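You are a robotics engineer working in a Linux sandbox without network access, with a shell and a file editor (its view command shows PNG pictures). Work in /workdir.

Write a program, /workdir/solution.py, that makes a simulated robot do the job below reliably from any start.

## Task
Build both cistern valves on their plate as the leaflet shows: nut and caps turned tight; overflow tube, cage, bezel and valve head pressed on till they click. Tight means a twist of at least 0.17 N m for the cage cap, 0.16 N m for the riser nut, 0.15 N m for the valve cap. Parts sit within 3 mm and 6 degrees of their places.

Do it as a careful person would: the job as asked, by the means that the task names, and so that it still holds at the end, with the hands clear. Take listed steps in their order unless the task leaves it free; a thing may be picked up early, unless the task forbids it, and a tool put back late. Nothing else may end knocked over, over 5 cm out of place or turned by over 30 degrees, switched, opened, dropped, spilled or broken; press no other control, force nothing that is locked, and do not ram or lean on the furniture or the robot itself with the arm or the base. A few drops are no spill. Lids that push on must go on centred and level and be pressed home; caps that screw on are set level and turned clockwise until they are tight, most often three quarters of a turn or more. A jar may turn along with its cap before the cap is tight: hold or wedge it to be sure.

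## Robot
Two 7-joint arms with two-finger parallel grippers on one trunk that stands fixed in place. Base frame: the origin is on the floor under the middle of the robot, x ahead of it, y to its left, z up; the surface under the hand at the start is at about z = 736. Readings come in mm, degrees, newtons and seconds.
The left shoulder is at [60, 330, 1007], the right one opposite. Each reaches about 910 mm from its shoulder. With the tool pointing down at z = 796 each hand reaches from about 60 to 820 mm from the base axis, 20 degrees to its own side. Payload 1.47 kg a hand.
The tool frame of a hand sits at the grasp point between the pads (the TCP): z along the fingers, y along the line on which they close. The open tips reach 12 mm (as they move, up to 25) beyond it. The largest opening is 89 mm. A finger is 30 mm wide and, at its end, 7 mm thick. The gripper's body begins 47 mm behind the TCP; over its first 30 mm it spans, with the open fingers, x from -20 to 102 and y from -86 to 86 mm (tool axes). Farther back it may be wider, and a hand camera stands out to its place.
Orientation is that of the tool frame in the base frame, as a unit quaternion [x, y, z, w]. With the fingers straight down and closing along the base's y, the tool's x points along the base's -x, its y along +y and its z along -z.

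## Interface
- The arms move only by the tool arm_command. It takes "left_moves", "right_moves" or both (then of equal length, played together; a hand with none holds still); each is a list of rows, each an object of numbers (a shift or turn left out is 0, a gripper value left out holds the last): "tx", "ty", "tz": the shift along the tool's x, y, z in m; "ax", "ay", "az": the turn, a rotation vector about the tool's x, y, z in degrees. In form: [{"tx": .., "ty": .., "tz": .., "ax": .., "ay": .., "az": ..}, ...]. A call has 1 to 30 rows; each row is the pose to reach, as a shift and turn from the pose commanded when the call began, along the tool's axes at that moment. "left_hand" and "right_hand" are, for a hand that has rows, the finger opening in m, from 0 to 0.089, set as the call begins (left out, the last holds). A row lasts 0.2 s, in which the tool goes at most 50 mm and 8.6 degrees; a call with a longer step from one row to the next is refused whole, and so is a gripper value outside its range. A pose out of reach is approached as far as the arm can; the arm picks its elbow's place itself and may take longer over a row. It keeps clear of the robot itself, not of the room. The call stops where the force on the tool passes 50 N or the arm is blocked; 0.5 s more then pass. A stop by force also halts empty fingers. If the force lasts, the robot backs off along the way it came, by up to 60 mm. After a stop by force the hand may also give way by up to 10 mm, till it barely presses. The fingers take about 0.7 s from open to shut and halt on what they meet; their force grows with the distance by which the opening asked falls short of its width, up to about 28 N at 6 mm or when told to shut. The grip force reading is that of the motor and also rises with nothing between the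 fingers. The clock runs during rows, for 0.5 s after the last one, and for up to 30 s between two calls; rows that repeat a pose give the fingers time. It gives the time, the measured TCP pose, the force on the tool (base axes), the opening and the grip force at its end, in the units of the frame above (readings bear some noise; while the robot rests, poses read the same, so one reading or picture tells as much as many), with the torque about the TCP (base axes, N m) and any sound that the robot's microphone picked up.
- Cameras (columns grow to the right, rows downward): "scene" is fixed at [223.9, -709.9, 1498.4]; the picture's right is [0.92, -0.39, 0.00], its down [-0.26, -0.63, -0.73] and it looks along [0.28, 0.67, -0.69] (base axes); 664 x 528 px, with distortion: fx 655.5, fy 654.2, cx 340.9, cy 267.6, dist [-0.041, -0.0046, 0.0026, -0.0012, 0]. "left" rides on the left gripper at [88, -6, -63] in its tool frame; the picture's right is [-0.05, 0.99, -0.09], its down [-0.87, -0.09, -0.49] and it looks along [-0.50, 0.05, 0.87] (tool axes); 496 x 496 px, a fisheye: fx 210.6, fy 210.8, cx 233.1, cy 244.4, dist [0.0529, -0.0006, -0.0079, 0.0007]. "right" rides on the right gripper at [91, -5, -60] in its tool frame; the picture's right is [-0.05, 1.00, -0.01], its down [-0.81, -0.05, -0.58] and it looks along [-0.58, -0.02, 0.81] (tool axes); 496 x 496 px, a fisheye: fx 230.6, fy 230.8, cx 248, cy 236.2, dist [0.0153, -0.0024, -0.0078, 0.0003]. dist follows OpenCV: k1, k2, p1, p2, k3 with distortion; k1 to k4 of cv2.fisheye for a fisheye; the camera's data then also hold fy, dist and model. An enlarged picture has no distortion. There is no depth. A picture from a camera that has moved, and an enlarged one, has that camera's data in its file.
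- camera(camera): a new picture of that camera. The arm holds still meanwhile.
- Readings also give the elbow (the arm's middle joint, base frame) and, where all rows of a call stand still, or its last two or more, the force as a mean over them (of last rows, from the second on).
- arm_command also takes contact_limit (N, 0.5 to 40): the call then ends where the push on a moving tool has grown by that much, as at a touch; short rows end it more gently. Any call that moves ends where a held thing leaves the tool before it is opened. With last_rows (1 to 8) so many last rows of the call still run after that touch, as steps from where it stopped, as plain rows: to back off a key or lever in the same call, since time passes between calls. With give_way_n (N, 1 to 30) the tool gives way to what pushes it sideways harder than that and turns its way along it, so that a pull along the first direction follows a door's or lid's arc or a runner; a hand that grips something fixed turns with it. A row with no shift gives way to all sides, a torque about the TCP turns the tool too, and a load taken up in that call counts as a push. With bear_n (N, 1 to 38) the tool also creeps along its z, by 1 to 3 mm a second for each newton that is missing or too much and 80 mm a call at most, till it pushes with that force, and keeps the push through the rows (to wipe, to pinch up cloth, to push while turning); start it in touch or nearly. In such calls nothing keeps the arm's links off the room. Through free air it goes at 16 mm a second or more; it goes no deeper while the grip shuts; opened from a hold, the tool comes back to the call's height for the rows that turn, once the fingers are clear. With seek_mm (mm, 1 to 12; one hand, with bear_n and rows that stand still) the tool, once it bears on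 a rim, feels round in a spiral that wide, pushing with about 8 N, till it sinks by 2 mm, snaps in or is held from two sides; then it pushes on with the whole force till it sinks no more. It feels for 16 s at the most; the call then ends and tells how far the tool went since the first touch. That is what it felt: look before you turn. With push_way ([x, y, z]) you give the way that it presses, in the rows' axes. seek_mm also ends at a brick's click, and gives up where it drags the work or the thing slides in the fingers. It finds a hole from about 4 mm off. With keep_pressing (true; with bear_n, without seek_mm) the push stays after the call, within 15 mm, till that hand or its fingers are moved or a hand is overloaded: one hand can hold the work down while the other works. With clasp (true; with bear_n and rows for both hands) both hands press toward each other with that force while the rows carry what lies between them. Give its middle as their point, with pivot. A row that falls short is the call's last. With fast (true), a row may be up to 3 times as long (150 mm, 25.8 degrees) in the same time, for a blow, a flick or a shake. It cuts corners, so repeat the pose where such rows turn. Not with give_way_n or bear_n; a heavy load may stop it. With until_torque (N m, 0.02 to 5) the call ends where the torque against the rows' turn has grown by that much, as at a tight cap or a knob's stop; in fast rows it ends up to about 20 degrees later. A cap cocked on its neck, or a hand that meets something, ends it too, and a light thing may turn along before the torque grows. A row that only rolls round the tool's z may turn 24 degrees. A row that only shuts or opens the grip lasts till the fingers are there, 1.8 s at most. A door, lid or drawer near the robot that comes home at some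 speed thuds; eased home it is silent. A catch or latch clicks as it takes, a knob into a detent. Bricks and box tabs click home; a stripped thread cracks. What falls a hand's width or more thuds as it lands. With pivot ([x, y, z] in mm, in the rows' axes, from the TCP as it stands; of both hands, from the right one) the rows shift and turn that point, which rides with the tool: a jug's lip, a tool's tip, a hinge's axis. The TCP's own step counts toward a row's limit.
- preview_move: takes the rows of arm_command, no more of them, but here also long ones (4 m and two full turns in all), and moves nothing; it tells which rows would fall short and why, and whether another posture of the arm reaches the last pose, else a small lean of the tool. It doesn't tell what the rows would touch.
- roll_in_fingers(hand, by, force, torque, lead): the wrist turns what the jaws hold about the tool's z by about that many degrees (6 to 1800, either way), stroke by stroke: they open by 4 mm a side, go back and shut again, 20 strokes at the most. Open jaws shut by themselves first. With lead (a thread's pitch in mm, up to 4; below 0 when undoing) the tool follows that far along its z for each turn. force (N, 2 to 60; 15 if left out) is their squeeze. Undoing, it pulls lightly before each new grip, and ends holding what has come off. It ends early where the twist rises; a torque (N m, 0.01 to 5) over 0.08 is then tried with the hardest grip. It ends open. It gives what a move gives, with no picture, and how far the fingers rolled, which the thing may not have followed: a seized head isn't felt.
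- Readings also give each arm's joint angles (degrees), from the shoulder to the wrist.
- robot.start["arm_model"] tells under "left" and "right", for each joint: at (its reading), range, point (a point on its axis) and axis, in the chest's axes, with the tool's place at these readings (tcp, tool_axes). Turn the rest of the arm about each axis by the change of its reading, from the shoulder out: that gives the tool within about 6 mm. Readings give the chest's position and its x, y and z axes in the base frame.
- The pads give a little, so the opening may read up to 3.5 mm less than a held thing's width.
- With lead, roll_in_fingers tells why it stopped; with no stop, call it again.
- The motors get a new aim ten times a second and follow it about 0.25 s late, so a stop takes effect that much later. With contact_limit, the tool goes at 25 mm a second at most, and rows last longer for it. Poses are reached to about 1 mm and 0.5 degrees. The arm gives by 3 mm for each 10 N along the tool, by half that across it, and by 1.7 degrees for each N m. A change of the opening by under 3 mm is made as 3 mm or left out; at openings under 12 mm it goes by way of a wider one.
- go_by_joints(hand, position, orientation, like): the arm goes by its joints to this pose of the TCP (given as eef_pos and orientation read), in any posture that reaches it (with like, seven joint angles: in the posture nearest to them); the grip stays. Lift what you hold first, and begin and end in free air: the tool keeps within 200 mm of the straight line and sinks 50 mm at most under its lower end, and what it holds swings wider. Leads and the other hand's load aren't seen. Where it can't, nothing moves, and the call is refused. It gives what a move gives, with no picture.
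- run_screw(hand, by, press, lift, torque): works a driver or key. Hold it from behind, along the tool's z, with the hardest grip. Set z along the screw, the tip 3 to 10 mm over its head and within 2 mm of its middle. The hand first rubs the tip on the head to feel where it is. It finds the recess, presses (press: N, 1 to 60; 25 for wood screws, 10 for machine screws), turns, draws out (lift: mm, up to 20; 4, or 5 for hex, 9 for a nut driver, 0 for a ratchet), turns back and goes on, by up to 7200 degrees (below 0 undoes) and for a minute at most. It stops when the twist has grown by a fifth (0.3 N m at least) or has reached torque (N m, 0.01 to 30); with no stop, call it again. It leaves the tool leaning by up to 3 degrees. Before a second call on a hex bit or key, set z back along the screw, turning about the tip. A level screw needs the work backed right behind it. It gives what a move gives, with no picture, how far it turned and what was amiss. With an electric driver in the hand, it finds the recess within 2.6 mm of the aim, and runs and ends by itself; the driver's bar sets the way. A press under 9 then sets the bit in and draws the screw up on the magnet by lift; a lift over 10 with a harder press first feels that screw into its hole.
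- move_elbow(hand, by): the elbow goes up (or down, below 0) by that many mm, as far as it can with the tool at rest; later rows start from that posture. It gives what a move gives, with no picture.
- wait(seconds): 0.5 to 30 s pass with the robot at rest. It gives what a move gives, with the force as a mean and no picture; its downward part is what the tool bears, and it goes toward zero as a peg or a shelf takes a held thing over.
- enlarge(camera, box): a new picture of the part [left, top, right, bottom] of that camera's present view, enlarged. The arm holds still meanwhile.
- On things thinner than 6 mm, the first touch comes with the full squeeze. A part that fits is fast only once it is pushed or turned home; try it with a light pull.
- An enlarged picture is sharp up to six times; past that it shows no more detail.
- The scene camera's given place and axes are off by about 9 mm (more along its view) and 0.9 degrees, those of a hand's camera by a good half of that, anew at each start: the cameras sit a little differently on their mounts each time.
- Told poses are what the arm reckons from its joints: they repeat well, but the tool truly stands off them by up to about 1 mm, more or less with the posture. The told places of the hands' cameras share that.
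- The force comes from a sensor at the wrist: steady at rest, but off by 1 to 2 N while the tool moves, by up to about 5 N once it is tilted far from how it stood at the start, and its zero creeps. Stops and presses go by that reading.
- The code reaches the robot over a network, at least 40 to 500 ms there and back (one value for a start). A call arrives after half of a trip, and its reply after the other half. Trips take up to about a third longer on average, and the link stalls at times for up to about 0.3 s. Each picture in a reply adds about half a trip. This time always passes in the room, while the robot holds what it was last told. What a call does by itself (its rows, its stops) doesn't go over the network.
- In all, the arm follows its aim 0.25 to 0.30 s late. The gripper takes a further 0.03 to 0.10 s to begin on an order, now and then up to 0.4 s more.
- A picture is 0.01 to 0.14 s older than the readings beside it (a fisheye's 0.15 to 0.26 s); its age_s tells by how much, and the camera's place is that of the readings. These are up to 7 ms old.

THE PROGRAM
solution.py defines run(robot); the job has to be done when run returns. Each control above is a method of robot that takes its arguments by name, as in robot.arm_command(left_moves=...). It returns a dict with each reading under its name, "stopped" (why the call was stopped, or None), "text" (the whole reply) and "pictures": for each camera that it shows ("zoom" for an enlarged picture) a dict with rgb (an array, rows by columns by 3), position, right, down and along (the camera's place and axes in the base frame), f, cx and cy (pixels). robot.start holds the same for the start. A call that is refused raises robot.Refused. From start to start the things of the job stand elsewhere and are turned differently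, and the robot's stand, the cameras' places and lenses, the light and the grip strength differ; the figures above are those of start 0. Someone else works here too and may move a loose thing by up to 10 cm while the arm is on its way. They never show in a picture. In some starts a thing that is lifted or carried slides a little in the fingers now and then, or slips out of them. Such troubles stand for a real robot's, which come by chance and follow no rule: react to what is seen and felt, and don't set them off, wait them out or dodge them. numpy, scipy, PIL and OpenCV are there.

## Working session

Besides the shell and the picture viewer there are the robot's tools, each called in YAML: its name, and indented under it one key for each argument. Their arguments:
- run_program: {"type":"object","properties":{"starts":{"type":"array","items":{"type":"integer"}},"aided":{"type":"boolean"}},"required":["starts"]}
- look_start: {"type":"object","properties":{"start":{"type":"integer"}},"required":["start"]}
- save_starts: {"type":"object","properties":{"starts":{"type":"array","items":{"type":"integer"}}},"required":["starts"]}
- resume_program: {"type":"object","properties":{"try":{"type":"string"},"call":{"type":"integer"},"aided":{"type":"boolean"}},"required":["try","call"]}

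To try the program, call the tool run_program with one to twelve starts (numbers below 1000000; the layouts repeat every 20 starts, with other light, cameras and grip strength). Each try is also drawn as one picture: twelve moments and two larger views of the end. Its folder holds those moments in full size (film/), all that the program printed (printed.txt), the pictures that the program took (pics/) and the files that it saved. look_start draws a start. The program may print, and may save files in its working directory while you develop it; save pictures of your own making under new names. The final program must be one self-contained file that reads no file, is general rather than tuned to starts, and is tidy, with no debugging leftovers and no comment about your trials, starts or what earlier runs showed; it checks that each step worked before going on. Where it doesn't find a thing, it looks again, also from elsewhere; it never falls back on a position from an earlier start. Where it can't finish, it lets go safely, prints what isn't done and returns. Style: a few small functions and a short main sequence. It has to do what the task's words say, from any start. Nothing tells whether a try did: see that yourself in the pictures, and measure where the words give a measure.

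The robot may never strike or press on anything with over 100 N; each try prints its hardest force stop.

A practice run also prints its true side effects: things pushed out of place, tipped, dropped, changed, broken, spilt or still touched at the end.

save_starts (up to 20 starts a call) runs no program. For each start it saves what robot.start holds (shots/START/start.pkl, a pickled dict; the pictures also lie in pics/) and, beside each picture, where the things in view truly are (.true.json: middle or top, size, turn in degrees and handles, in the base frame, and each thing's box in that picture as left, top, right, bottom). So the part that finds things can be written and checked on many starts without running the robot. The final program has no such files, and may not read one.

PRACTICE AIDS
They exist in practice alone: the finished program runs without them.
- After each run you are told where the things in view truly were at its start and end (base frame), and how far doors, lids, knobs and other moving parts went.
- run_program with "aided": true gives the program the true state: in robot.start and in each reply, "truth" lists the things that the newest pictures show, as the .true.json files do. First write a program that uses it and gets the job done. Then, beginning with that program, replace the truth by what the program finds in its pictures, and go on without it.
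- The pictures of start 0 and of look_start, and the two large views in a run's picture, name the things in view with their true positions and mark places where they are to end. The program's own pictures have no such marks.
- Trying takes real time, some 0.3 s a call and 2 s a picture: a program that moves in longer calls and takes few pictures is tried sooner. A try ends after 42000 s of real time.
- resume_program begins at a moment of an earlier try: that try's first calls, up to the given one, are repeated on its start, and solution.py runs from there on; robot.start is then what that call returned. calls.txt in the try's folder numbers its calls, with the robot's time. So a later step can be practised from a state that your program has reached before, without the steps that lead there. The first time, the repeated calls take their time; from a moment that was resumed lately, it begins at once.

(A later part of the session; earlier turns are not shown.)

```bash
cd /workdir && cat src/3_arm.py
```

```text
# ---------------------------------------------------------------- the arms

OPEN = 88.0
PALM = -46.0  # along the tool, from the TCP


def fingertip(width):
    """How far the tips reach beyond the TCP at this opening."""
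    return np.sqrt(55 ** 2 - (width / 2 - 9) ** 2) - 30


@dataclass(frozen=True)
class Hand:
    """The gripper at a pose and an opening, as a set of boxes."""
    at: np.ndarray
    axes: np.ndarray
    width: float

    @property
    def boxes(self):
        half, tip = self.width / 2, fingertip(self.width)
        finger = np.array([[(-15, half, tip - 8), (15, half + 7, tip)],
                           [(-16, half, tip - 42), (16, half + 13, tip - 8)],
                           [(-18, half, -80), (18, 53 + 0.76 * half, tip - 42)]])
        rest = [[(-20, -50, -80), (29, 50, PALM)], [(-55, -45, -135), (75, 45, -80)],
                [(70, -32, -105), (116, 24, -56)], [(-55, -55, -300), (55, 55, -135)]]
        return np.vstack([finger, np.sort(finger * [1, -1, 1], 1), rest])

    @property
    def lowest(self):
        return self.at[2] + (self.boxes * self.axes[2]).min(1).sum(1).min()

    @property
    def skin(self):
        points = [grid(*np.linspace(low, high, 8).T) for low, high in self.boxes]
        return self.at + np.vstack(points) @ self.axes.T

    def moved(self, shift, rotation=np.eye(3)):
        return Hand(rotation @ self.at + shift, rotation @ self.axes, self.width)

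    def back(self, way):
        return self.moved(-way * self.axes[:, 2])

    def opened(self, by):
        return replace(self, width=min(OPEN, self.width + by))

    def gap(self, points, limit=40):
        """The least distance to the points; below zero if one is inside."""
        local = (points - self.at) @ self.axes
        local = local[(abs(local - [30, 0, -137]) < np.array([86, 87, 163]) + limit).all(1), None]
        low, high = self.boxes.transpose(1, 0, 2)
        out = np.maximum(low - local, local - high)
        return (norm(np.maximum(out, 0)) + np.minimum(out.max(2), 0)).min(initial=limit)

    def hides(self, points, eye):
        start, way = (eye - self.at) @ self.axes, (points - eye) @ self.axes + 1e-9
        cuts = (self.boxes[:6] + [[-1], [1]] - start) / way[:, None, None]
        return (np.maximum(cuts.min(2).max(2), 0) < np.minimum(cuts.max(2).min(2), 1)).any(1)


def pointing_down(angle, lean=0):
    """Tool axes with the camera toward the angle and the fingers leaning toward the camera's side."""
    return frame(-UP, heading(angle)) @ turn([0, lean, 0])


class Arm:
    """One arm with its camera, and what it holds."""

    def __init__(self, robot, name):
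        self.robot, self.name, self.side = robot, name, 1 if name == "left" else -1
        self.shoulder = np.array([60, 330 * self.side, robot.start["chest position"][2]])
        self.held = None  # a Body, in the tool's frame
        self.clicks = 0  # how many it has heard, less the pops of parts that came loose
        self.datum = np.zeros(3)  # added to its readings, so that both arms agree on where things are
        self.read(robot.start)
        self.aim = self.hand  # the commanded pose, which the measured one wavers around
        self.lens = robot.start["pictures"][name]
        self.eye = (self.lens["position"] - self.hand.at) @ self.hand.axes
        self.sight = self.hand.axes.T @ camera_axes(self.lens)
        self.mount = np.zeros(6)  # how the camera truly sits: shift and turn in its own axes
        self.white = np.zeros(2)  # the tint that it gives the plate

    def read(self, reply):
        self.reply = reply
        self.hand = Hand(self.datum + reply[self.name + "_eef_pos"],
                         Rotation.from_quat(reply[self.name + "_orientation"]).as_matrix(),
                         reply[self.name + "_grip_width"])
        self.force, self.moment = np.array(reply[self.name + "_force"]), np.array(reply[self.name + "_moment"])
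        self.squeeze, heard = reply[self.name + "_grip_force"], str(reply.get("heard"))
        self.clicks += ("snap" in heard or "click" in heard) - ("pop" in heard)
        return reply

    def rezero(self, shift):
        self.datum = self.datum + shift
        self.aim, self.hand = self.aim.moved(shift), self.hand.moved(shift)

    def holds(self, body):
        self.held = body.moved(-self.hand.at @ self.hand.axes, self.hand.axes.T)

    @property
    def load(self):
        return self.held and self.held.moved(self.hand.at, self.hand.axes)

    @property
    def shut(self):
        return self.hand.width < 5

    @property
    def gripping(self):
        return not self.shut and self.squeeze > 3

    @property
    def fell_short(self):
        return "out of reach" in self.reply["text"]

    def wrist(self, hand):
        """The way from the shoulder to the wrist, which sits beside the tool's axis."""
        way = hand.back(247).at - self.shoulder
        return way - 76 * frame(hand.axes[:, 2], way)[:, 0]

    def slack(self, hand):
        """How much farther the wrist could be from the shoulder."""
        return 645 - norm(self.wrist(hand))

    def leeway(self, hand):
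        """How much nearer the wrist could come to the trunk or to the other arm's shoulder."""
        wrist = hand.back(247).at[:2]
        return min(norm(wrist) - 240, norm(wrist - self.shoulder[:2] * [1, -1]) - 360, norm(wrist - self.shoulder[:2]) - 170)

    def within_reach(self, hand):
        for _ in range(4):
            hand = hand.moved(unit((hand.at - self.shoulder) * FLAT) * min(0, self.slack(hand)))
            hand = hand.moved(heading(180) * min(0, self.leeway(hand) + 10))
        return hand

    def gap(self, hand, points):
        """The least distance of the hand and the bulky wrist from the points."""
        return min(hand.gap(points), norm(points - self.shoulder - self.wrist(hand)).min(initial=200) - 100)

    def bend(self, hand):
        """The angle between the forearm and the tool, with the elbow up."""
        wrist = self.wrist(hand)
        drop = np.degrees(np.arccos(min(1, (norm(wrist) ** 2 + 351 ** 2 - 298 ** 2) / (702 * norm(wrist))))) + 13
        return norm(swing(turn(drop * unit(np.cross(UP, wrist))) @ unit(wrist), hand.axes[:, 2]))

    def attitude(self, hand):
        """The tool's lean from straight down (x, y) and its roll against the way from the shoulder."""
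        lean = swing(-UP, hand.axes[:, 2])
        roll = bearing(turn(-lean) @ hand.axes[:, 0]) - bearing(hand.at - self.shoulder)
        middle = 25 * self.side * np.sign(self.reply[self.name + "_joint angles"][6])
        return lean + UP * (middle + wrap(roll - middle))

    def between(self, start, end, shares):
        """Poses on the straight way between two, rolling the way that the wrist can."""
        a, b = [self.attitude(hand) + UP * bearing(hand.at - self.shoulder) for hand in (start, end)]
        return [Hand(start.at + s * (end.at - start.at), turn((a + s * (b - a)) * FLAT)
                     @ pointing_down(a[2] + s * (b[2] - a[2])), end.width) for s in shares]

    def steps(self, start, end, shift, angle=8):
        """Poses on the straight way between two, at most so far apart."""
        tenths = self.between(start, end, np.linspace(0, 1, 11))
        turning = 10 * max(norm(turn_vector(a.axes.T @ b.axes)) for a, b in zip(tenths, tenths[1:]))
        count = int(max(norm(end.at - start.at) / shift, turning / angle)) + 1
        return self.between(start, end, np.arange(1, count + 1) / count)

    def path(self, *hands):
        """The rows' poses from here through the given ones."""
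        poses = [self.aim]
        for start, end in zip((self.aim, *hands), hands):
            for pose in self.steps(start, end, 45, 7.5):
                poses += self.steps(poses[-1], self.within_reach(pose), 49)
        return poses[1:]

    def rows(self, poses):
        at, axes = self.aim.at, self.aim.axes
        steps = [np.r_[(pose.at - at) @ axes / 1000, turn_vector(axes.T @ pose.axes)].tolist() for pose in poses]
        return {self.name + "_moves": [dict(zip(("tx", "ty", "tz", "ax", "ay", "az"), step)) for step in steps]}

    def follow(self, poses, width=None, **options):
        """Runs through the poses; tells whether something stopped the arm."""
        if width is not None:
            options[self.name + "_hand"] = float(np.clip(width, 0, OPEN)) / 1000
        while poses:
            opening = self.hand.width
            stopped = self.read(self.robot.arm_command(**self.rows(poses[:22]), **options))["stopped"]
            self.aim = self.hand if stopped or self.fell_short else poses[:22][-1]
            if not stopped:
                poses = self.path(*poses[22:]) if self.fell_short else poses[22:]
            elif "left the tool" in stopped and self.hand.width > opening - 3:  # a light hold also sets this off
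                poses = self.path(*poses[int(stopped.split()[3]) - 1:])
            else:
                return True
        return False

    def go(self, *hands, width=None):
        poses = self.path(*hands)
        stopped = self.follow(poses + 2 * poses[-1:], width)
        miss = norm(self.hand.at - poses[-1].at)
        self.aim = self.between(self.aim, self.hand, [0.3 if miss < 2 else 1])[0]
        if stopped or miss > 8:
            raise Trouble(f"the {self.name} arm did not get where it should")

    def untwist(self, height):
        """If the joints have wound up toward their ends, unwinds them at that height, near the shoulder."""
        joints = np.array(self.reply[self.name + "_joint angles"])
        if (abs(joints[[0, 2, 4]]) > (155 if self.held else [115, 115, 140])).any() or joints[5] < 0:
            way, back = bearing(self.hand.at - self.shoulder), self.aim
            hand = Hand((self.shoulder + 450 * heading(way)) * FLAT + height * UP, pointing_down(way), back.width)
            self.aim = self.hand
            if self.follow(self.path(hand)) or self.follow(self.path(self.aim.moved((height - self.aim.at[2]) * UP))):
                raise Trouble(f"the {self.name} arm did not get into free air")
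            with suppress(self.robot.Refused):
                self.read(self.robot.go_by_joints(hand=self.name, position=(hand.at - self.datum).tolist(),
                                                  orientation=Rotation.from_matrix(hand.axes).as_quat().tolist(),
                                                  like=[-self.side * way, 10, 0, 100, 0, 70, 0]))
            self.aim = self.hand
            self.go(back.moved((height - back.at[2]) / 2 * UP), back)

    def feel(self, goal, force, step):
        """Goes slowly to the goal; tells whether it touched something on the way."""
        return self.follow(self.steps(self.aim, goal, step), contact_limit=force)

    def touch(self, hand, reach):
        """Feels for the table where the camera saw it; gives how far off it is, and corrects the camera's place."""
        if self.feel(hand.moved((reach + 3) * UP), 4, 5) or not self.feel(hand.moved(-reach * UP), 3, 1.5):
            raise Trouble(f"the {self.name} hand did not feel the table")
        self.press(2, hand.at[2] - reach)
        rise = (self.hand.at - hand.at) * UP
        self.mount[:3] += rise @ hand.axes @ self.sight
        return rise

    def grip(self, width):
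        self.follow([self.aim], width)

    def centre_on(self, point):
        """Gets the point midway between the open fingers."""
        for _ in range(5):
            across = self.hand.axes[:, 1]
            off = (point - self.hand.at) @ across
            if abs(off) > 0.35:
                self.follow([self.aim.moved(off * across)])

    def take_hold(self, centre, width):
        """Shuts the fingers on a fixed thing in stages, so as not to knock it; gives its centre as they feel it."""
        self.centre_on(centre)
        for opening in (width + 2, width - 1, 0):
            self.grip(opening)
        if abs(self.hand.width - width) > 4:
            raise Trouble("the fingers missed what they should hold")
        across = self.hand.axes[:, 1]
        return centre + across * ((self.hand.at - centre) @ across)

    @property
    def strain(self):
        """The force on the hand, with its tipping torque counted as a side force on top of a valve."""
        return self.force + np.cross(self.moment, UP) / 0.15

    def wrench(self, centre):
        """The strain, and the twist about the vertical through the centre."""
        return np.r_[self.strain, (self.moment + np.cross(self.hand.at - centre, self.force) / 1000)[2]]

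    def press(self, force, floor=0):
        """Pushes straight down until it takes that force, clicks or the TCP is at the floor; then eases off.

        The arm bends outward under the push, which each step makes up for.
        """
        start, rest, clicks = self.aim, self.strain, self.clicks
        outward, lag = unit((start.at - self.shoulder) * FLAT), -1
        for _ in range(40):
            push = self.strain - rest
            if self.clicks > clicks or push[2] > force or self.hand.at[2] < floor + 0.5:
                break
            clicks, last_lag, lag = self.clicks, lag, self.hand.at[2] - self.aim.at[2]
            sideways = (0.15 * push + 0.012 * push[2] * (start.at - self.hand.at)) * FLAT - 0.4 * (lag - last_lag) * outward
            self.follow([self.aim.moved(sideways - min(2, self.hand.at[2] - floor) * UP)])
        self.follow(self.steps(self.aim, replace(start, at=self.hand.at), 3))

    def seek(self):
        """Taps round the spot where the load has caught, until it sinks."""
        start = self.aim
        ways = [heading(bearing(start.axes[:, 0]) + angle) for angle in (0, 180, 60, 240, 120, 300)]
        for shift in [np.zeros(3)] + [reach * way for reach in (1.5, 3) for way in ways]:
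            if shift.any():
                self.follow([self.aim.moved(2.5 * UP)])
                self.feel(start.moved(shift + 2.5 * UP), 3, 1)
                self.feel(self.hand.moved(-5.5 * UP), 2, 1)
            self.press(6, start.at[2] - 3)
            if self.hand.at[2] < start.at[2] - 2:
                return True
        self.follow([self.aim.moved(2.5 * UP)])
        self.feel(start.moved(2.5 * UP), 3, 1)
        return False

    def enlarge(self, way, spread):
        """A picture in that direction from the camera, reaching so many degrees to each side."""
        way, lens = way @ self.hand.axes @ self.sight, self.lens
        angle = np.arctan2(norm(way[:2]), way[2])
        pixel = unit(way[:2]) * lens["f"] * angle * (1 + lens["dist"][0] * angle ** 2) + [lens["cx"], lens["cy"]]
        half = lens["f"] * np.radians(spread)
        box = np.clip(np.r_[pixel - half, pixel + half], [0, 0, 20, 20], [476, 476, 496, 496])
        picture = self.robot.enlarge(camera=self.name, box=box.astype(int).tolist())["pictures"]["zoom"]
        axes = camera_axes(picture)
        return View(cv2.GaussianBlur(picture["rgb"].astype("f"), (0, 0), 0.8),
                    self.datum + picture["position"] + axes @ self.mount[:3], axes @ turn(self.mount[3:]),
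                    picture["f"], np.array([picture["cx"], picture["cy"]]) - 0.5,
                    [self.hand, self.load] if self.held else [self.hand], self.white)

    def look(self, body, margin=10):
        """An enlarged picture of the place where the body should be."""
        camera = self.hand.at + self.hand.axes @ self.eye
        rays = unit(body.skin - camera)
        way = unit(rays.min(0) + rays.max(0))
        return self.enlarge(way, np.degrees(np.arccos((rays @ way).min()) + margin / norm(body.middle - camera)))

    def overview(self, level):
        """A wide picture of the table under the camera."""
        ways = [turn([side, 0, 0]) @ turn([0, -ahead, 0]) @ -UP for side in (-29, 0, 29) for ahead in (-6, 25)]
        return mosaic([self.enlarge(way, 17.5) for way in ways], level)


def camera_axes(picture):
    return np.array([picture["right"], picture["down"], picture["along"]]).T
```

```bash
cd /workdir && cat src/4_survey.py src/5_work.py
```

```text
# ---------------------------------------------------------------- what lies where

CELL = 1.5
GROUND = np.dstack(np.mgrid[100:1040:CELL, -750:750:CELL, 0:1])
PLATE = grid(np.linspace(-117.3, 126.7, 50), np.linspace(-57.2, 57.2, 24), [0])  # from between its two posts
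PLATE_HEIGHT = 11.2


def bare_table(views, ground):
    """Which of the ground points show as smooth table in some view."""
    bare = np.zeros(ground.shape[:2], bool)
    for view in views:
        edges = norm(view.sample(view.edge_map(ground[0, 0]), ground)) + 0 * view.sample(view.image, ground)[..., 0]
        labels = ndimage.label(ndimage.binary_erosion(edges < 0.15 + 3 * np.nanmedian(edges)))[0]
        bare |= ndimage.binary_dilation(labels == np.bincount(labels.ravel())[1:].argmax() + 1, iterations=2)
    return bare


def grown(mask, by):
    if by < 0:
        return ~grown(~mask, -by)
    return ndimage.distance_transform_edt(~mask) * CELL <= by


def cells_of(points):
    return tuple(np.clip(((points - GROUND[0, 0])[:, :2] / CELL).astype(int), 0, np.array(GROUND.shape[:2]) - 1).T)


def rests(name, scale, fallen):
    """The ways in which a part can rest on the origin; a short one that has fallen may lean at any angle."""
    upright = Body(name, np.zeros(3), UP, scale)
    if upright.long:
        return [upright] + [upright.reversed] * fallen + list(lying(name, scale, range(0, 360, 4)))
    tilts = range(0, 91 if upright.shape.symmetric else 181, 15) if fallen else [0]
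    leaning = [upright.spun(tilt * heading(angle)) for tilt in tilts
               for angle in np.linspace(0, 360, int(28 * np.sin(np.radians(tilt))) + 2)[1:]]
    return [body.lowered_to(0) for body in leaning]


def sightings(poses, views, cells, covered):
    """The likeliest places of a part among the cells: [(match, body, the views that show it best)]."""
    found = []
    for pose in poses:
        places = cells
        for share in (0.1, 0.9) if pose.long and not pose.standing else (0.5,):
            places = places[covered(places + pose.foot + share * pose.height * pose.axis)]
        patches = (places // [70, 70, 5]) @ [100, 1, 10000]
        for patch in np.unique(patches):
            shifts = places[patches == patch]
            body = pose.moved(shifts.mean(0))
            near = sorted(views, key=lambda view: norm(view.eye - body.foot))[:4]
            near = [view for view in near if view.shows(body.middle[None])[0]]
            found += [(*search(body, near[:2], shifts - shifts.mean(0)), near)] if near else []
    best = []
    for _, body, near in sorted(found, key=first, reverse=True):
        if len(best) < 10 or len(best) < 24 and sum(norm(body.middle - other.middle) < 25 for other, _ in best) < 2:
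            best.append((body, near[:3]))
    fits = [(*max((fit(pose, near, *leeway(body)) for pose in slopes(body)), key=first), near) for body, near in best]
    return [(match - 0.03 * near[0].off_colour(body) ** 2, body, near) for match, body, near in fits]


def slopes(body):
    """The body, and if it is long and lies, also at the other slopes that a rib or the plate's edge under it would give."""
    angles = (0, -4, 4, -8, 8) if body.long and not body.standing else (0,)
    return [body.spun(angle * unit(np.cross(UP, body.axis))) for angle in angles]


def leeway(body):
    """How far the place and the tilt of a part on the table may be off its first guess."""
    return ((3, 3, 0.7), 0) if body.plumb else ((3, 3, 3), 5)


class Bench:
    """What is known of the table and of the things on it."""

    def __init__(self):
        self.level, self.scale = 740.0, 1.0
        self.fitted, self.loose = {}, {}
        self.clicks = 0  # how many the fitted parts have given
        self.hands = []  # that hold a valve meanwhile
        self.fallen = set()  # the parts that were dropped or knocked, and may now lie any way
        self.misses = []  # sightings that a closer look did not bear out
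        self.failed = []  # grips that did not work
        self.first_views, self.first_places = [], {}
        self.clutter = self.spots = np.zeros((0, 3))

    @property
    def plate(self):
        seat, inlet = self.fitted["seat"].foot, self.fitted["inlet"].foot
        return (seat + inlet) / 2 + self.scale * PLATE @ frame(UP, seat - inlet).T

    def obstacles(self, *but):
        bodies = [body for name, body in {**self.fitted, **self.loose}.items() if name not in but]
        return np.vstack([self.clutter] + [thing.skin for thing in bodies + self.hands])

    def beside(self, body):
        """The obstacles other than the body and the valve that it is on."""
        return self.obstacles(body.name, *[other.name for other in self.stack(body)])

    def home(self, step):
        """The part of this step where it belongs."""
        post = self.fitted[step.post]
        level = min(body.foot[2] for body in (post, *self.stack(post))) + step.level * self.scale
        return Body(step.name, post.top * FLAT + level * UP, UP, self.scale)

    def stack(self, body):
        """The other fitted things on the same axis."""
        return [other for other in self.fitted.values()
                if other.name != body.name and norm((other.foot - body.foot) * FLAT) < 30]

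    def recentre(self, post):
        """Notes where a fitted thing was just seen, and the rest of its valve with it."""
        level = self.fitted[post.name].foot[2]
        for body in self.stack(post):
            self.fitted[body.name] = replace(body, foot=post.foot + (body.foot[2] - level) * UP, axis=UP)
        self.fitted[post.name] = post

    def note(self, body, score, views):
        """Lists a sighted part, unless one that is listed at its place is still to be seen there."""
        rivals = [other for other in self.loose.values() if overlap(body, other)]
        if all(fit(other, views, *leeway(other))[0] < min(0.3, score - 0.15) for other in rivals):
            for other in rivals:
                del self.loose[other.name]
            self.loose[body.name] = body

    @property
    def ground(self):
        return GROUND + self.level * UP

    def cast(self, points, view):
        """The cells of the table in front of which the view shows the points."""
        return cells_of(view.eye + (points - view.eye) * (self.level - view.eye[2]) / (points - view.eye)[:, 2:])

    def shadow(self, points, view):
        mask = np.zeros(GROUND.shape[:2], bool)
        mask[self.cast(points, view)] = True
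        return grown(mask, 4)

    def areas(self, views):
        """Where the views show bare table, the plate, and large things such as the leaflet and the floor."""
        bare = ~grown(grown(~bare_table(views, self.ground), -2), 2)
        plate = cKDTree(self.plate[:, :2]).query(GROUND[..., :2], distance_upper_bound=4)[0] < 4
        return bare, plate, grown(grown(~bare & ~plate, -60), 64)

    def take_stock(self, views):
        """Finds the parts in the first overviews, and what else there is to keep clear of."""
        ground, (bare, plate, large) = self.ground, self.areas(views)
        covered = grown(grown(~bare & ~plate & ~large, 18), -16)
        cells, wide = ground[grown(covered, -4)], grown(covered | plate, 3)
        guesses = [guess for step in LEAFLET for guess in
                   sightings(rests(step.name, self.scale, False), views, cells, lambda points: wide[cells_of(points)])]
        for score, body, near in sorted(guesses, key=first, reverse=True):
            if score > 0.12 and body.name not in self.loose:
                self.note(body, score, near)
        self.first_views, self.first_places = views, dict(self.loose)
        known = plate.copy()
        for body in self.loose.values():
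            known[cells_of(body.skin)] = known[self.cast(body.skin, nearest_view(views, body.middle))] = True
        odd = ground[::3, ::3][(~bare & ~large & ~grown(known, 13))[::3, ::3]] + 13 * UP
        depth = np.cumsum(ndimage.maximum_filter1d(large, 30, 1) & (ground[..., 0] > self.plate[:, 0].max()), 0) * CELL
        leaflet = (ground + 2.4 * depth[..., None] * UP)[::3, ::8][((depth > 0) & (depth < 120))[::3, ::8]]
        self.clutter = np.vstack([self.plate, odd, leaflet[abs(leaflet[:, 1] - self.plate[:, 1].mean()) < 450]])
        self.spots = ground[::16, ::16][grown(~large & ~plate, -45)[::16, ::16]]

    def changes(self, view, name):
        """Where an overview may show the part: where it was at first, or where something new is beside the valves."""
        old, kernel = nearest_view(self.first_views, view.eye), np.ones((5, 5))
        now = np.log(view.sample(view.image, self.ground) + 20)
        then = np.log(old.sample(old.image, self.ground + (old.eye - view.eye) * FLAT) + 20)
        now, then = now - np.nanmedian(now - then, (0, 1)), np.nan_to_num(then)
        changed = norm(now - np.clip(now, cv2.erode(then, kernel), cv2.dilate(then, kernel))) > 0.15
        changed &= ~grown(self.areas([old])[2], -12)
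        if name in self.first_places:
            changed |= self.shadow(self.first_places[name].skin, view)
        valves = self.shadow(np.vstack([body.skin for body in self.fitted.values()]), view)
        return grown(grown(changed & ~valves & ~bare_table([view], self.ground), -1.5), 3)

    def find(self, name, views, least):
        """Lists the part, if it shows clearly enough among the changes in the overviews."""
        changes = [self.changes(view, name) for view in views]
        filled = [grown(grown(mask, 20), -21) for mask in changes]
        cells = self.ground[grown(np.any(filled, 0), 40)]
        cells = np.vstack([cells, cells[cKDTree(self.plate).query(cells)[0] < 13] + PLATE_HEIGHT * self.scale * UP])

        def covered(points, masks=filled):
            return np.any([mask[self.cast(points, view)] for mask, view in zip(masks, views)], 0)

        guesses = []
        for match, body, near in sightings(rests(name, self.scale, name in self.fallen), views, cells, covered):
            doubt = sum(miss.name == name and overlap(miss, body) for miss in self.misses) + 0.5 * (not body.plumb)
            share = max(mask[self.cast(body.skin, view)].mean() for mask, view in zip(changes, views))
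            guesses.append((match * share - 0.1 * doubt, body, near))
        for score, body, near in sorted(guesses, key=first, reverse=True):
            if score > least and name not in self.loose:
                self.note(body, score, near)


def nearest_view(views, point):
    return min(views, key=lambda view: norm(view.eye - point))


def overlap(a, b):
    """Whether two parts would have to be in each other."""
    cores = [np.linspace(body.foot, body.top, 9)[2:-2] * FLAT for body in (a, b)]
    return norm(cores[0][:, None] - cores[1]).min() < 0.6 * (a.radius + b.radius)


# ---------------------------------------------------------------- getting about

LOOKOUTS = [(420, 140), (680, 140), (680, 440), (400, 440)]


def clear_heights(arm, bench, hands):
    """How high each pose has to be for the hand and its load to clear everything, also what is moved meanwhile."""
    points = bench.obstacles()
    tree, loose = cKDTree(points), [(body.middle, body.skin[:, 2].max()) for body in bench.loose.values()]
    for hand in hands:
        floor = max([bench.level + 15] + [top for middle, top in loose if norm((middle - hand.at) * FLAT) < 230])
        while True:
            load = arm.held.moved(hand.at, hand.axes).skin if arm.held else hand.at[None]
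            if min(hand.lowest - floor, load[:, 2].min() - floor, arm.gap(hand, points), tree.query(load)[0].min() - 16) > 14:
                break
            hand = hand.moved(6 * UP)
        yield hand.at[2]


def travel(arm, bench, goal, stay_high=False):
    """Goes up, across and down to the goal; a part is carried slowly, and no higher than it has to be."""
    way = max(norm((goal.at - arm.hand.at) * FLAT), 3 * norm(arm.attitude(goal) - arm.attitude(arm.hand)))
    hands = arm.between(arm.hand, goal, np.linspace(0, 1, int(way / 20) + 2))
    hands[1:-1] = [hand.moved((min(arm.hand.at[2], goal.at[2]) - hand.at[2]) * UP) for hand in hands[1:-1]]
    heights, order = np.array(list(clear_heights(arm, bench, hands))), np.arange(len(hands))
    heights = (heights - 25 * bool(arm.held) * np.maximum(abs(order - order[:, None]) - 1, 0)).max(1)
    hands = [hand.moved((height - hand.at[2]) * UP) for hand, height in zip(hands, heights)]
    if arm.follow(arm.path(*hands) if arm.held else arm.path(hands[0], hands[-1]), None if arm.held else goal.width):
        raise Trouble(f"the {arm.name} arm, on its way, {arm.reply['stopped']}")
    arm.untwist(bench.level + 380)
    arm.go(hands[-1] if stay_high else goal)


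def make_way(arms, worker, bench):
    """Takes every arm but the working one out to its side."""
    for arm in arms:
        rest = Hand(np.array([420, 550 * arm.side, bench.level + 260]), pointing_down(30 * arm.side), OPEN)
        if arm is not worker and norm(arm.hand.at - rest.at) > 20:
            travel(arm, bench, rest)


def overview(arm, bench, x, y):
    axes = pointing_down(0, 22)
    travel(arm, bench, Hand(np.array([x, y, bench.level + 430]) - axes @ arm.eye, axes, OPEN))
    return arm.overview(bench.level)


# ---------------------------------------------------------------- getting ready

def find_seat(arm, bench):
    """The flush valve's seat, roughly."""
    for x, y in LOOKOUTS:
        view = overview(arm, bench, x, y * arm.side)
        places = grid(np.arange(-100, 301, 100) + x, np.arange(-250, 251, 100) + y * arm.side, [bench.level + PLATE_HEIGHT])
        score, seat = max((search(Body("seat", place, UP, scale), [view], around(50, 0, 2))
                           for place in places for scale in (0.96, 1.02, 1.08)), key=first)
        if score > 0.52:
            return seat
    raise Trouble("the plate was not found")


def calibrate(arm, outlet):
    """Views the seat's dark outlet from several poses, to learn how the camera sits and the kit's size."""
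    arm.mount[:] = 0
    rows, sides = [], []
    roll = -1 if arm.attitude(arm.hand)[2] < 0 else 1
    for angle, *offset in ((80, 0, 0, 380), (80, 90, 60, 230), (80, -20, -70, 230), (0, 40, 0, 230),
                           (-80, -20, 70, 230), (-80, 90, -60, 230), (-80, 120, 0, 380)):
        axes = pointing_down(bearing(outlet.foot - arm.shoulder) + roll * angle)
        arm.go(Hand(outlet.foot + axes @ (np.array(offset) * [1, 1, -1] - arm.eye), axes, OPEN))
        view = arm.look(outlet, 25)
        ray = frame(outlet.foot - view.eye, view.axes[:, 0])
        seen = search(outlet, [view], around(20, 0, 1.5))[1]
        match, seen = fit(search(seen, [view], around(3, 11) * [1, 1, 5] @ ray.T)[1], [view], (20, 20, 20))
        if match > 0.74:
            way, weigh = seen.foot - view.eye, (ray * [1, 1, 0.3]).T
            rows.append(weigh @ np.c_[view.axes, np.radians(np.cross(view.axes.T, way)).T, way, -np.eye(3, 2)])
            sides.append(weigh @ (outlet.foot - seen.foot))
    if len(rows) < 5:
        raise Trouble(f"the {arm.name} camera does not show the seat clearly")
    found = np.linalg.lstsq(np.vstack(rows), np.concatenate(sides), rcond=None)[0]
    print('  resid',abs(np.vstack(rows)@found-np.concatenate(sides)).max())
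    arm.mount[:] = found[:6]
    return replace(outlet, foot=outlet.foot + np.r_[found[7:], 0], scale=outlet.scale * (1 + found[6]))


def find_inlet(arm, outlet):
    """Looks all round the outlet for the plate's other post, and notes the plate's tint between the two."""
    for angle in (-90, -30, -150, 30, 150, 90):
        guess = Body("inlet", outlet.foot + 124.6 * outlet.scale * heading(angle), UP, outlet.scale)
        view = arm.look(guess, 70)
        match, inlet = fit(search(guess, [view], around(70, 0, 2))[1], [view], (3, 3, 0))
        if match > 0.3:
            arm.white = view.tint(np.linspace(inlet.foot, outlet.foot, 30)[10:16])
            return inlet
    raise Trouble("the inlet was not found")


def feel_table(arm, bench):
    """Touches the table at a free spot, to tie the arm's heights to those that its camera sees."""
    room = cKDTree(bench.obstacles()[:, :2]).query(bench.spots[:, :2])[0]
    spot = bench.spots[np.argmax(np.minimum(room, 75) - 0.1 * norm(bench.spots[:, :2] - [480, 300 * arm.side]))]
    hand = Hand(spot + fingertip(0) * UP, pointing_down(bearing(spot - arm.shoulder)), 0)
    travel(arm, bench, hand.moved(70 * UP))
    arm.rezero(-arm.touch(hand, 26))


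def get_ready(arms, bench):
    """Finds the plate, calibrates both cameras on it and looks the whole table over."""
    make_way(arms, arms[0], bench)
    outlet = replace(find_seat(arms[0], bench), name="outlet")
    views = []
    for arm in arms:
        make_way(arms, arm, bench)
        seen = calibrate(arm, outlet)
        outlet = replace(outlet, scale=(outlet.scale + seen.scale) / 2) if views else seen
        arm.rezero(outlet.foot - seen.foot)
        bench.fitted = {"outlet": outlet, "seat": replace(outlet, name="seat"), "inlet": find_inlet(arm, outlet)}
        bench.level, bench.scale = outlet.foot[2] - PLATE_HEIGHT * outlet.scale, outlet.scale
        views += [overview(arm, bench, x, y * arm.side) for x, y in LOOKOUTS]
    bench.take_stock(views)
    for arm in arms:
        make_way(arms, arm, bench)
        feel_table(arm, bench)


def look_for(arms, bench, name, near):
    """Looks the table over for a part that isn't where it was, beginning near its last place."""
    if not bench.loose.pop(name, None):
        bench.fallen.add(name)
    places = [(arm, x, y * arm.side) for arm in arms for x, y in LOOKOUTS]
    views, others = [], set(bench.loose)
    for arm, x, y in sorted(places, key=lambda place: norm(near[:2] - place[1:] - [60, 0])):
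        make_way(arms, arm, bench)
        views.append(overview(arm, bench, x, y))
        if len(views) % 2 == 0:
            bench.find(name, views, 0.3 if len(views) < len(places) else 0.1)
        if name in bench.loose:
            for knocked_aside in others - set(bench.loose):
                look_for(arms, bench, knocked_aside, near)
            return
    raise Trouble(f"the {name} is nowhere to be seen")
```

```bash
cd /workdir && cat src/6_hands.py
```

```text
# ---------------------------------------------------------------- choosing poses

def effort(arm, hand, points):
    """How awkward a pose is, for the arm's limits and for nearby things; infinite if it won't do."""
    slack, roll = min(arm.slack(hand), arm.slack(hand.moved(40 * UP)), arm.leeway(hand)), arm.attitude(hand)[2]
    if slack < 2 or abs(roll) > 145 or arm.bend(hand) < 20:
        return np.inf
    gap = min(arm.gap(hand, points), hand.back(25).gap(points))
    return 120 / gap + 40 / slack + (roll / 90) ** 2 if gap > 0.5 else np.inf


def nearest(arms, body):
    return min(arms, key=lambda arm: norm(arm.shoulder - body.foot))


def easiest(arm, hands, points, across=np.zeros(3)):
    """The least awkward of the poses, if it can be with the fingers closing across the given line."""
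    cost, hand = min(((effort(arm, hand, points) + 8 * abs(hand.axes[:, 1] @ across), hand) for hand in hands), key=first)
    if cost == np.inf:
        raise Trouble(f"no room for the {arm.name} hand")
    return hand


def carried(hand, body, goal, angle=0):
    """Where the hand is once the body in it is at the goal, turned by the angle about the vertical."""
    rotation = turn(angle * UP) @ turn(swing(body.axis, goal.axis))
    return hand.moved(goal.middle - rotation @ body.middle, rotation)


def best_carry(arm, hand, body, goal, points):
    """The least awkward way to have the body at the goal: (effort, hand)."""
    hands = [carried(hand, body, goal, angle) for angle in range(0, 360, 15)]
    return min(((effort(arm, hand.opened(10), points), hand) for hand in hands), key=first)


def grip_on(body, depth, angle, lean=0, shift=(0, 0, 0)):
    """The hand with its fingers on the body and their tips that far from its top or upper end, then shifted."""
    end = body.reversed if body.axis[2] < -0.9 else body
    axes = frame(end.axis, UP + [0.01, 0, 0]) @ pointing_down(angle, lean)
    tips = end.top - depth * end.axis + axes @ shift
    heights = np.arange(0, body.shape.height, 0.4)
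    x, _, z = ((body.foot + np.outer(heights * body.scale, body.axis) - tips) @ axes).T
    between = heights[(abs(x) < 15) & (z < 0)]
    width = 2 * body.scale * body.shape.radius_between(*between[[0, -1]]) if len(between) > 5 else 0
    return Hand(tips, axes, width).back(fingertip(width))


def grips(body, hold):
    """Ways to take a part: (cost, the fingers' lean against its axis, the hand with its fingers on it)."""
    if body.upright:
        depths, shifts, leans = [hold * body.scale], ((0, 0), (7, 0), (-7, 0)), (0, 10, 20, 30, 38, -15, -25)
    elif body.standing:
        depths, shifts, leans = [body.height - 2], ((0, 0), (6, 0), (12, 0), (-13, 2)), (-37, 30, 45, 53, 59)
    else:
        depths, shifts = [35, body.height - 20] if body.long else [body.height / 2], ((0, 10), (0, 0), (-4, 0), (4, 0))
        leans = (-45, -37, -30, -55, -75, -90, -105, -120, 60, 75, 90, 105, 120, 135)
    clearance = 0.6 if body.name == WASHER and not body.upright else 2.3  # from a shallow grip the washer would spring out
    for depth, angle, lean, (side, bite) in itertools.product(depths, range(0, 360, 10), leans, shifts):
        hand = grip_on(body, depth, angle, lean, (side, 0, bite))
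        bite -= max(0, body.lowest + clearance - hand.lowest) / max(0.5, -hand.axes[2, 2])
        if hand.axes[2, 2] < -0.5 and bite > (3 - depth if body.standing else -4):
            yield 2 * abs(side) - bite + 3 * (depth - depths[0]), lean, grip_on(body, depth, angle, lean, (side, 0, bite))


def next_rest(hand, body):
    """How a part held like this is best left at the origin: upright or about to fall so, else on its side."""
    across, upright = unit(hand.axes[:, 1] * FLAT), Body(body.name, np.zeros(3), UP, body.scale)
    tilted = (upright.spun(way * tilt * across).lowered_to(0) for tilt in (0, 15, 30, 45, 60, 70) for way in (1, -1))
    for goal in itertools.chain(itertools.takewhile(lambda goal: goal.rights_itself, tilted),
                                lying(body.name, body.scale, bearing(across) + np.array([90, -90]))):
        pose = carried(hand, body, goal)
        drop, lean = (20, 74) if body.name in RUBBER else (1 if goal.rights_itself else 8, 61)
        if pose.lowest > -drop and norm(swing(-UP, pose.axes[:, 2])) < lean and goal.axis @ body.axis > -0.9:
            return goal
    return body.moved(-body.middle).lowered_to(0)


def choose_grip(arms, bench, step, place):
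    """The arm, its hand's pose and how much wider to open it, to get the part to the place with few changes of grip."""
    body, points = bench.loose[step.name], bench.obstacles(step.name)
    points = points[norm(points - body.middle) < 350]
    over, options = Hand(place, pointing_down(0), 0), []
    for cost, lean, hand in grips(body, step.hold):
        cost += 100 * sum(norm(hand.at - other.at) < 50 and np.vdot(hand.axes, other.axes) > 2.7 for other in bench.failed)
        if not body.upright:
            cost += 10 * hand.axes[2, 2] + 30 * abs(hand.axes[2, 1]) + 70 * norm(next_rest(hand, body).axis - UP)
        rooms = [(room, extra) for room, extra in ((22, 0), (14, 2), (7, 12)) if hand.width and
                 (body.upright or all(hand.opened(room).back(way).gap(body.skin) > 2 for way in range(0, 60, 10)))]
        for arm, (room, extra) in itertools.product(arms, rooms):
            if body.upright and (lean or arm.slack(over) < 12):
                extra += 80 + abs(lean)
            options.append((cost + extra + effort(arm, hand.opened(room), points), arm, hand, room))
    cost, *choice = min(options, key=first, default=[np.inf])
    return choice if cost < np.inf else None


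def entry(bench, home):
    """How far above its home a part is clear of everything on its valve."""
    return max(other.top[2] for other in bench.stack(home)) - home.foot[2]


# ---------------------------------------------------------------- handling

def two_views(arm, bench, body, hover):
    """Pictures of a body from the hover pose, where the arm then is, and from straight above it."""
    travel(arm, bench, hover.moved((body.middle - hover.at - hover.axes @ arm.eye) * FLAT), stay_high=True)
    above = arm.look(body)
    travel(arm, bench, hover)
    return [arm.look(body), above]


def other_poses(body, views):
    """The likeliest other ways in which a fallen part may lie at its place."""
    if body.long:
        return slopes(body.reversed)
    poses = [pose.moved(body.middle - pose.middle) for pose in rests(body.name, body.scale, True)]
    found = sorted((search(pose, views, around(7, 9, 1.4)) for pose in poses), key=first, reverse=True)
    return [pose for rank, (_, pose) in enumerate(found) if rank < 6 or pose.plumb]


def measure(arm, bench, body, hover):
    """Where exactly a loose part is, and after a fall how it lies."""
    views = two_views(arm, bench, body, hover)
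    poses = slopes(body) + (other_poses(body, views) if body.name in bench.fallen else [])
    fits = [locate(pose, views, around(9, 0 if pose.plumb else 6), (2, 2, 2), leeway(pose)[1]) for pose in poses]
    match, seen = max(fits, key=lambda found: found[0] + 0.06 * found[1].upright + 0.06 * found[1].plumb)
    print('  measure',body.name,arm.name,'%.2f col %.1f'%(match,views[0].off_colour(seen)),(seen.foot-body.foot)@frame(UP,views[0].axes[:,0]))
    least = 0.35 if seen.plumb or seen.long else 0.5
    if match < least or views[0].off_colour(seen) > 5 or fit(seen, views[:1], (0, 0, 0))[0] < 0.25:
        bench.misses.append(body)
        raise Trouble(f"the {body.name} is not where it was")
    return seen


def close_on(arm, body, width):
    """Shuts the fingers on a part; on rubber only so far that it keeps its shape."""
    soft, (least, most) = body.name in RUBBER, RUBBER.get(body.name, (-2.5, 4) if body.upright else (-8, 8))
    for slack in np.arange(10 if soft else 1) / 20:
        arm.grip(soft * (width - (least + most) / 2 - 0.3))
        print('  close',body.name,'%.1f %.1f'%(width,arm.hand.width-width))
        if (-1 if soft and arm.squeeze > 7 else least - slack) < width - arm.hand.width < most + slack:
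            break
        arm.grip(max(width, arm.hand.width) + 4)
    else:
        raise Trouble(f"the fingers missed the {body.name}")
    arm.holds(body)
    arm.held = replace(arm.held, foot=arm.held.foot * [1, 0, 1], axis=unit(arm.held.axis * [1, 0, 1]),
                       squash=(0, soft * (1 - (min(arm.hand.width, width - least) + 0.7) / width), 0))


def pick(arm, bench, body, hand, room):
    """Takes a loose part, unless it turns out to lie another way or slides; tells whether it did."""
    away = 25 + (body.skin[:, 2].max() - hand.lowest if body.standing else 35)
    bench.loose[body.name] = seen = measure(arm, bench, body, hand.opened(room).back(away))
    if seen.axis @ body.axis < 0.98:
        return False
    hand = carried(hand, body, seen)
    low = replace(hand, width=2 * body.radius).opened(room)
    low = low.moved((seen.lowest - low.lowest) * UP)
    if (seen.upright or seen.name == WASHER) and seen.plumb and body.top[2] < bench.level + 50 and low.gap(bench.obstacles(body.name)) > 3:
        arm.go(hand.back(away), width=low.width)
        rise = arm.touch(low, 6)
        seen = seen.moved(rise)
        print('  TOUCH',body.name,arm.name,'%.2f'%rise[2],'table %.2f'%(seen.foot[2]-bench.level))
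        arm.go(hand.moved(rise))
    else:
        arm.go(hand.back(away - 15))
        arm.centre_on(seen.middle)
        if arm.feel(arm.aim.back(15 - away), 4, 3) and norm(arm.hand.at - hand.at) > 8:
            arm.go(hand.back(away))
            raise Trouble(f"something is in the way to the {body.name}")
    arm.centre_on(seen.middle)
    close_on(arm, seen, hand.width)
    del bench.loose[body.name]
    return lift(arm, bench)


def lift(arm, bench):
    """Lifts the gripped part; tells whether it is held well, and else puts it back."""
    hand, body = arm.hand, arm.load
    arm.go(arm.aim.moved(30 * UP))
    in_place = sees_load(arm)
    if not (in_place or arm.gripping):
        raise Trouble(f"the {body.name} did not come along")
    if arm.hand.width < hand.width - 3 and body.name != WASHER or body.upright and not in_place:
        let_down(arm, bench, hand)
    return bool(arm.held)


def sees_load(arm):
    """Measures how the part sits in the fingers; tells whether it is there."""
    view = arm.look(arm.load)
    view.riders = [arm.hand]
    slides = np.outer(np.arange(-35 if arm.gripping else -10, 10, 0.5), UP)
    match, seen = locate(arm.load, [view], slides, (1, 0.7, 0.7), 1)
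    print('  LOAD',seen.name,arm.name,'%.2f'%match,(seen.foot-arm.load.foot)@frame(UP,view.axes[:,0]))
    if match > 0.35:
        arm.holds(seen)
    return match > 0.35 and not arm.shut


def release(arm, rise):
    body, arm.held = replace(arm.load, squash=(0, 0, 0)), None
    arm.grip(arm.hand.width + 9 + np.mean(RUBBER.get(body.name, 0)))
    arm.go(arm.aim.back(rise))
    return body


def choose_spot(arm, bench, helper):
    """The hand's pose that leaves its part where the helper can take it, well in from the table's edge."""
    body, points = arm.load, bench.obstacles()
    tree, rest = cKDTree(points[:, :2]), next_rest(arm.hand, body)
    far = sum(np.maximum(0, abs(norm((bench.spots - a.shoulder) * FLAT) - 520) - 90) for a in (arm, helper))
    edges = ConvexHull(bench.spots[:, :2]).equations
    inset = -(bench.spots[:, :2] @ edges[:, :2].T + edges[:, 2]).max(1)
    room = np.minimum(tree.query(bench.spots[:, :2])[0], 100) + 0.3 * np.minimum(inset, 170)
    best = np.inf, None
    for count, spot in enumerate(bench.spots[np.argsort(far - room + 0.05 * norm(bench.spots - body.middle))]):
        near = points[norm(points - spot) < 400]
        for angle in range(0, 360, 20):
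            hand = carried(arm.hand, body, rest.moved(spot), angle)
            cost, goal = effort(arm, hand.opened(10), near), arm.held.moved(hand.at, hand.axes)
            if cost < best[0]:
                ways = [(way, 0) for way in range(0, 360, 60)] if rest.rights_itself else [(0, -37)]
                cost += min(effort(helper, grip_on(goal, goal.height / 3, *way).opened(14), near) for way in ways)
                best = min(best, (cost + 200 / max(0.1, tree.query(goal.skin[:, :2])[0].min() - 8), hand), key=first)
        if best[0] < 8 + count / 2:
            return best[1]
    raise Trouble(f"no room to set the {body.name} down")


def let_down(arm, bench, hand):
    """Feels down to about that pose and leaves the held part on the table."""
    if not arm.feel(hand.moved(10 * UP), 4, 4):
        arm.feel(hand.moved(-8 * UP), 3, 1)
    body = release(arm, 75)
    if body.rights_itself:
        body = replace(body, axis=UP).moved(unit(body.axis * FLAT) * body.radius * (body.axis[2] - 1))
    bench.loose[body.name] = body.lowered_to(bench.level)


def set_down(arm, bench, helper):
    hand = choose_spot(arm, bench, helper)
    hand = hand.moved(max(0, bench.level - hand.lowest) * UP)
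    travel(arm, bench, hand.moved(35 * UP))
    let_down(arm, bench, hand)


def free_hands(arms, bench):
    """Opens the hands; one that carries a part sets it down first."""
    for arm in arms:
        if arm.gripping and not arm.held:
            arm.grip(arm.hand.width + 16)
        elif arm.held and (sees_load(arm) or arm.gripping):
            set_down(arm, bench, arm)
        arm.held = None


def make_room(arms, bench, body):
    """Sets aside a part that lies close beside the body."""
    gaps = [(cKDTree(body.skin).query(bench.loose[step.name].skin)[0].min(), step)
            for step in LEAFLET if step.name in bench.loose and step.name != body.name]
    for gap, step in sorted(gaps, key=first):
        if gap < 30 and (grip := choose_grip(arms, bench, step, body.top)):
            bench.fallen.add(step.name)
            try:
                if arm := take(arms, bench, step, *grip):
                    set_down(arm, bench, arm)
            except Trouble:
                free_hands(arms, bench)
                look_for(arms, bench, step.name, body.middle)
            return
    bench.misses.append(body)
    bench.clutter[norm(bench.clutter - body.middle) < 80] -= 4 * UP  # its height is only a cautious guess
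    raise Trouble(f"no way to take the {body.name}")


def take(arms, bench, step, arm, hand, room):
    """Has the arm take the part with that grip; gives the arm if it then holds it."""
    make_way(arms, arm, bench)
    bench.failed.append(hand)  # until it has gone without trouble
    taken = pick(arm, bench, bench.loose[step.name], hand, room)
    bench.failed.pop()
    return taken and arm


def fetch(arms, bench, step):
    """Gets the part into the fingers of an arm that can fit it, upright and taken from above."""
    home = bench.home(step)
    for _ in range(6):
        if not (grip := choose_grip(arms, bench, step, home.top + entry(bench, home) * UP)):
            make_room(arms, bench, bench.loose[step.name])
        elif arm := take(arms, bench, step, *grip):
            if arm.held.axis[2] < -0.99 and approach(arm, bench, home)[0] < np.inf:
                return arm
            set_down(arm, bench, nearest(arms, home))
    raise Trouble(f"the {step.name} could not be brought to its valve")


def approach(arm, bench, home):
    """The hand's pose with the part at home, by a way that the arm can go: (effort, hand)."""
    cost, hand = best_carry(arm, arm.hand, arm.load, home, bench.beside(home))
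    return cost if arm.slack(hand.moved((entry(bench, home) + 20) * UP)) > 0 else np.inf, hand
```

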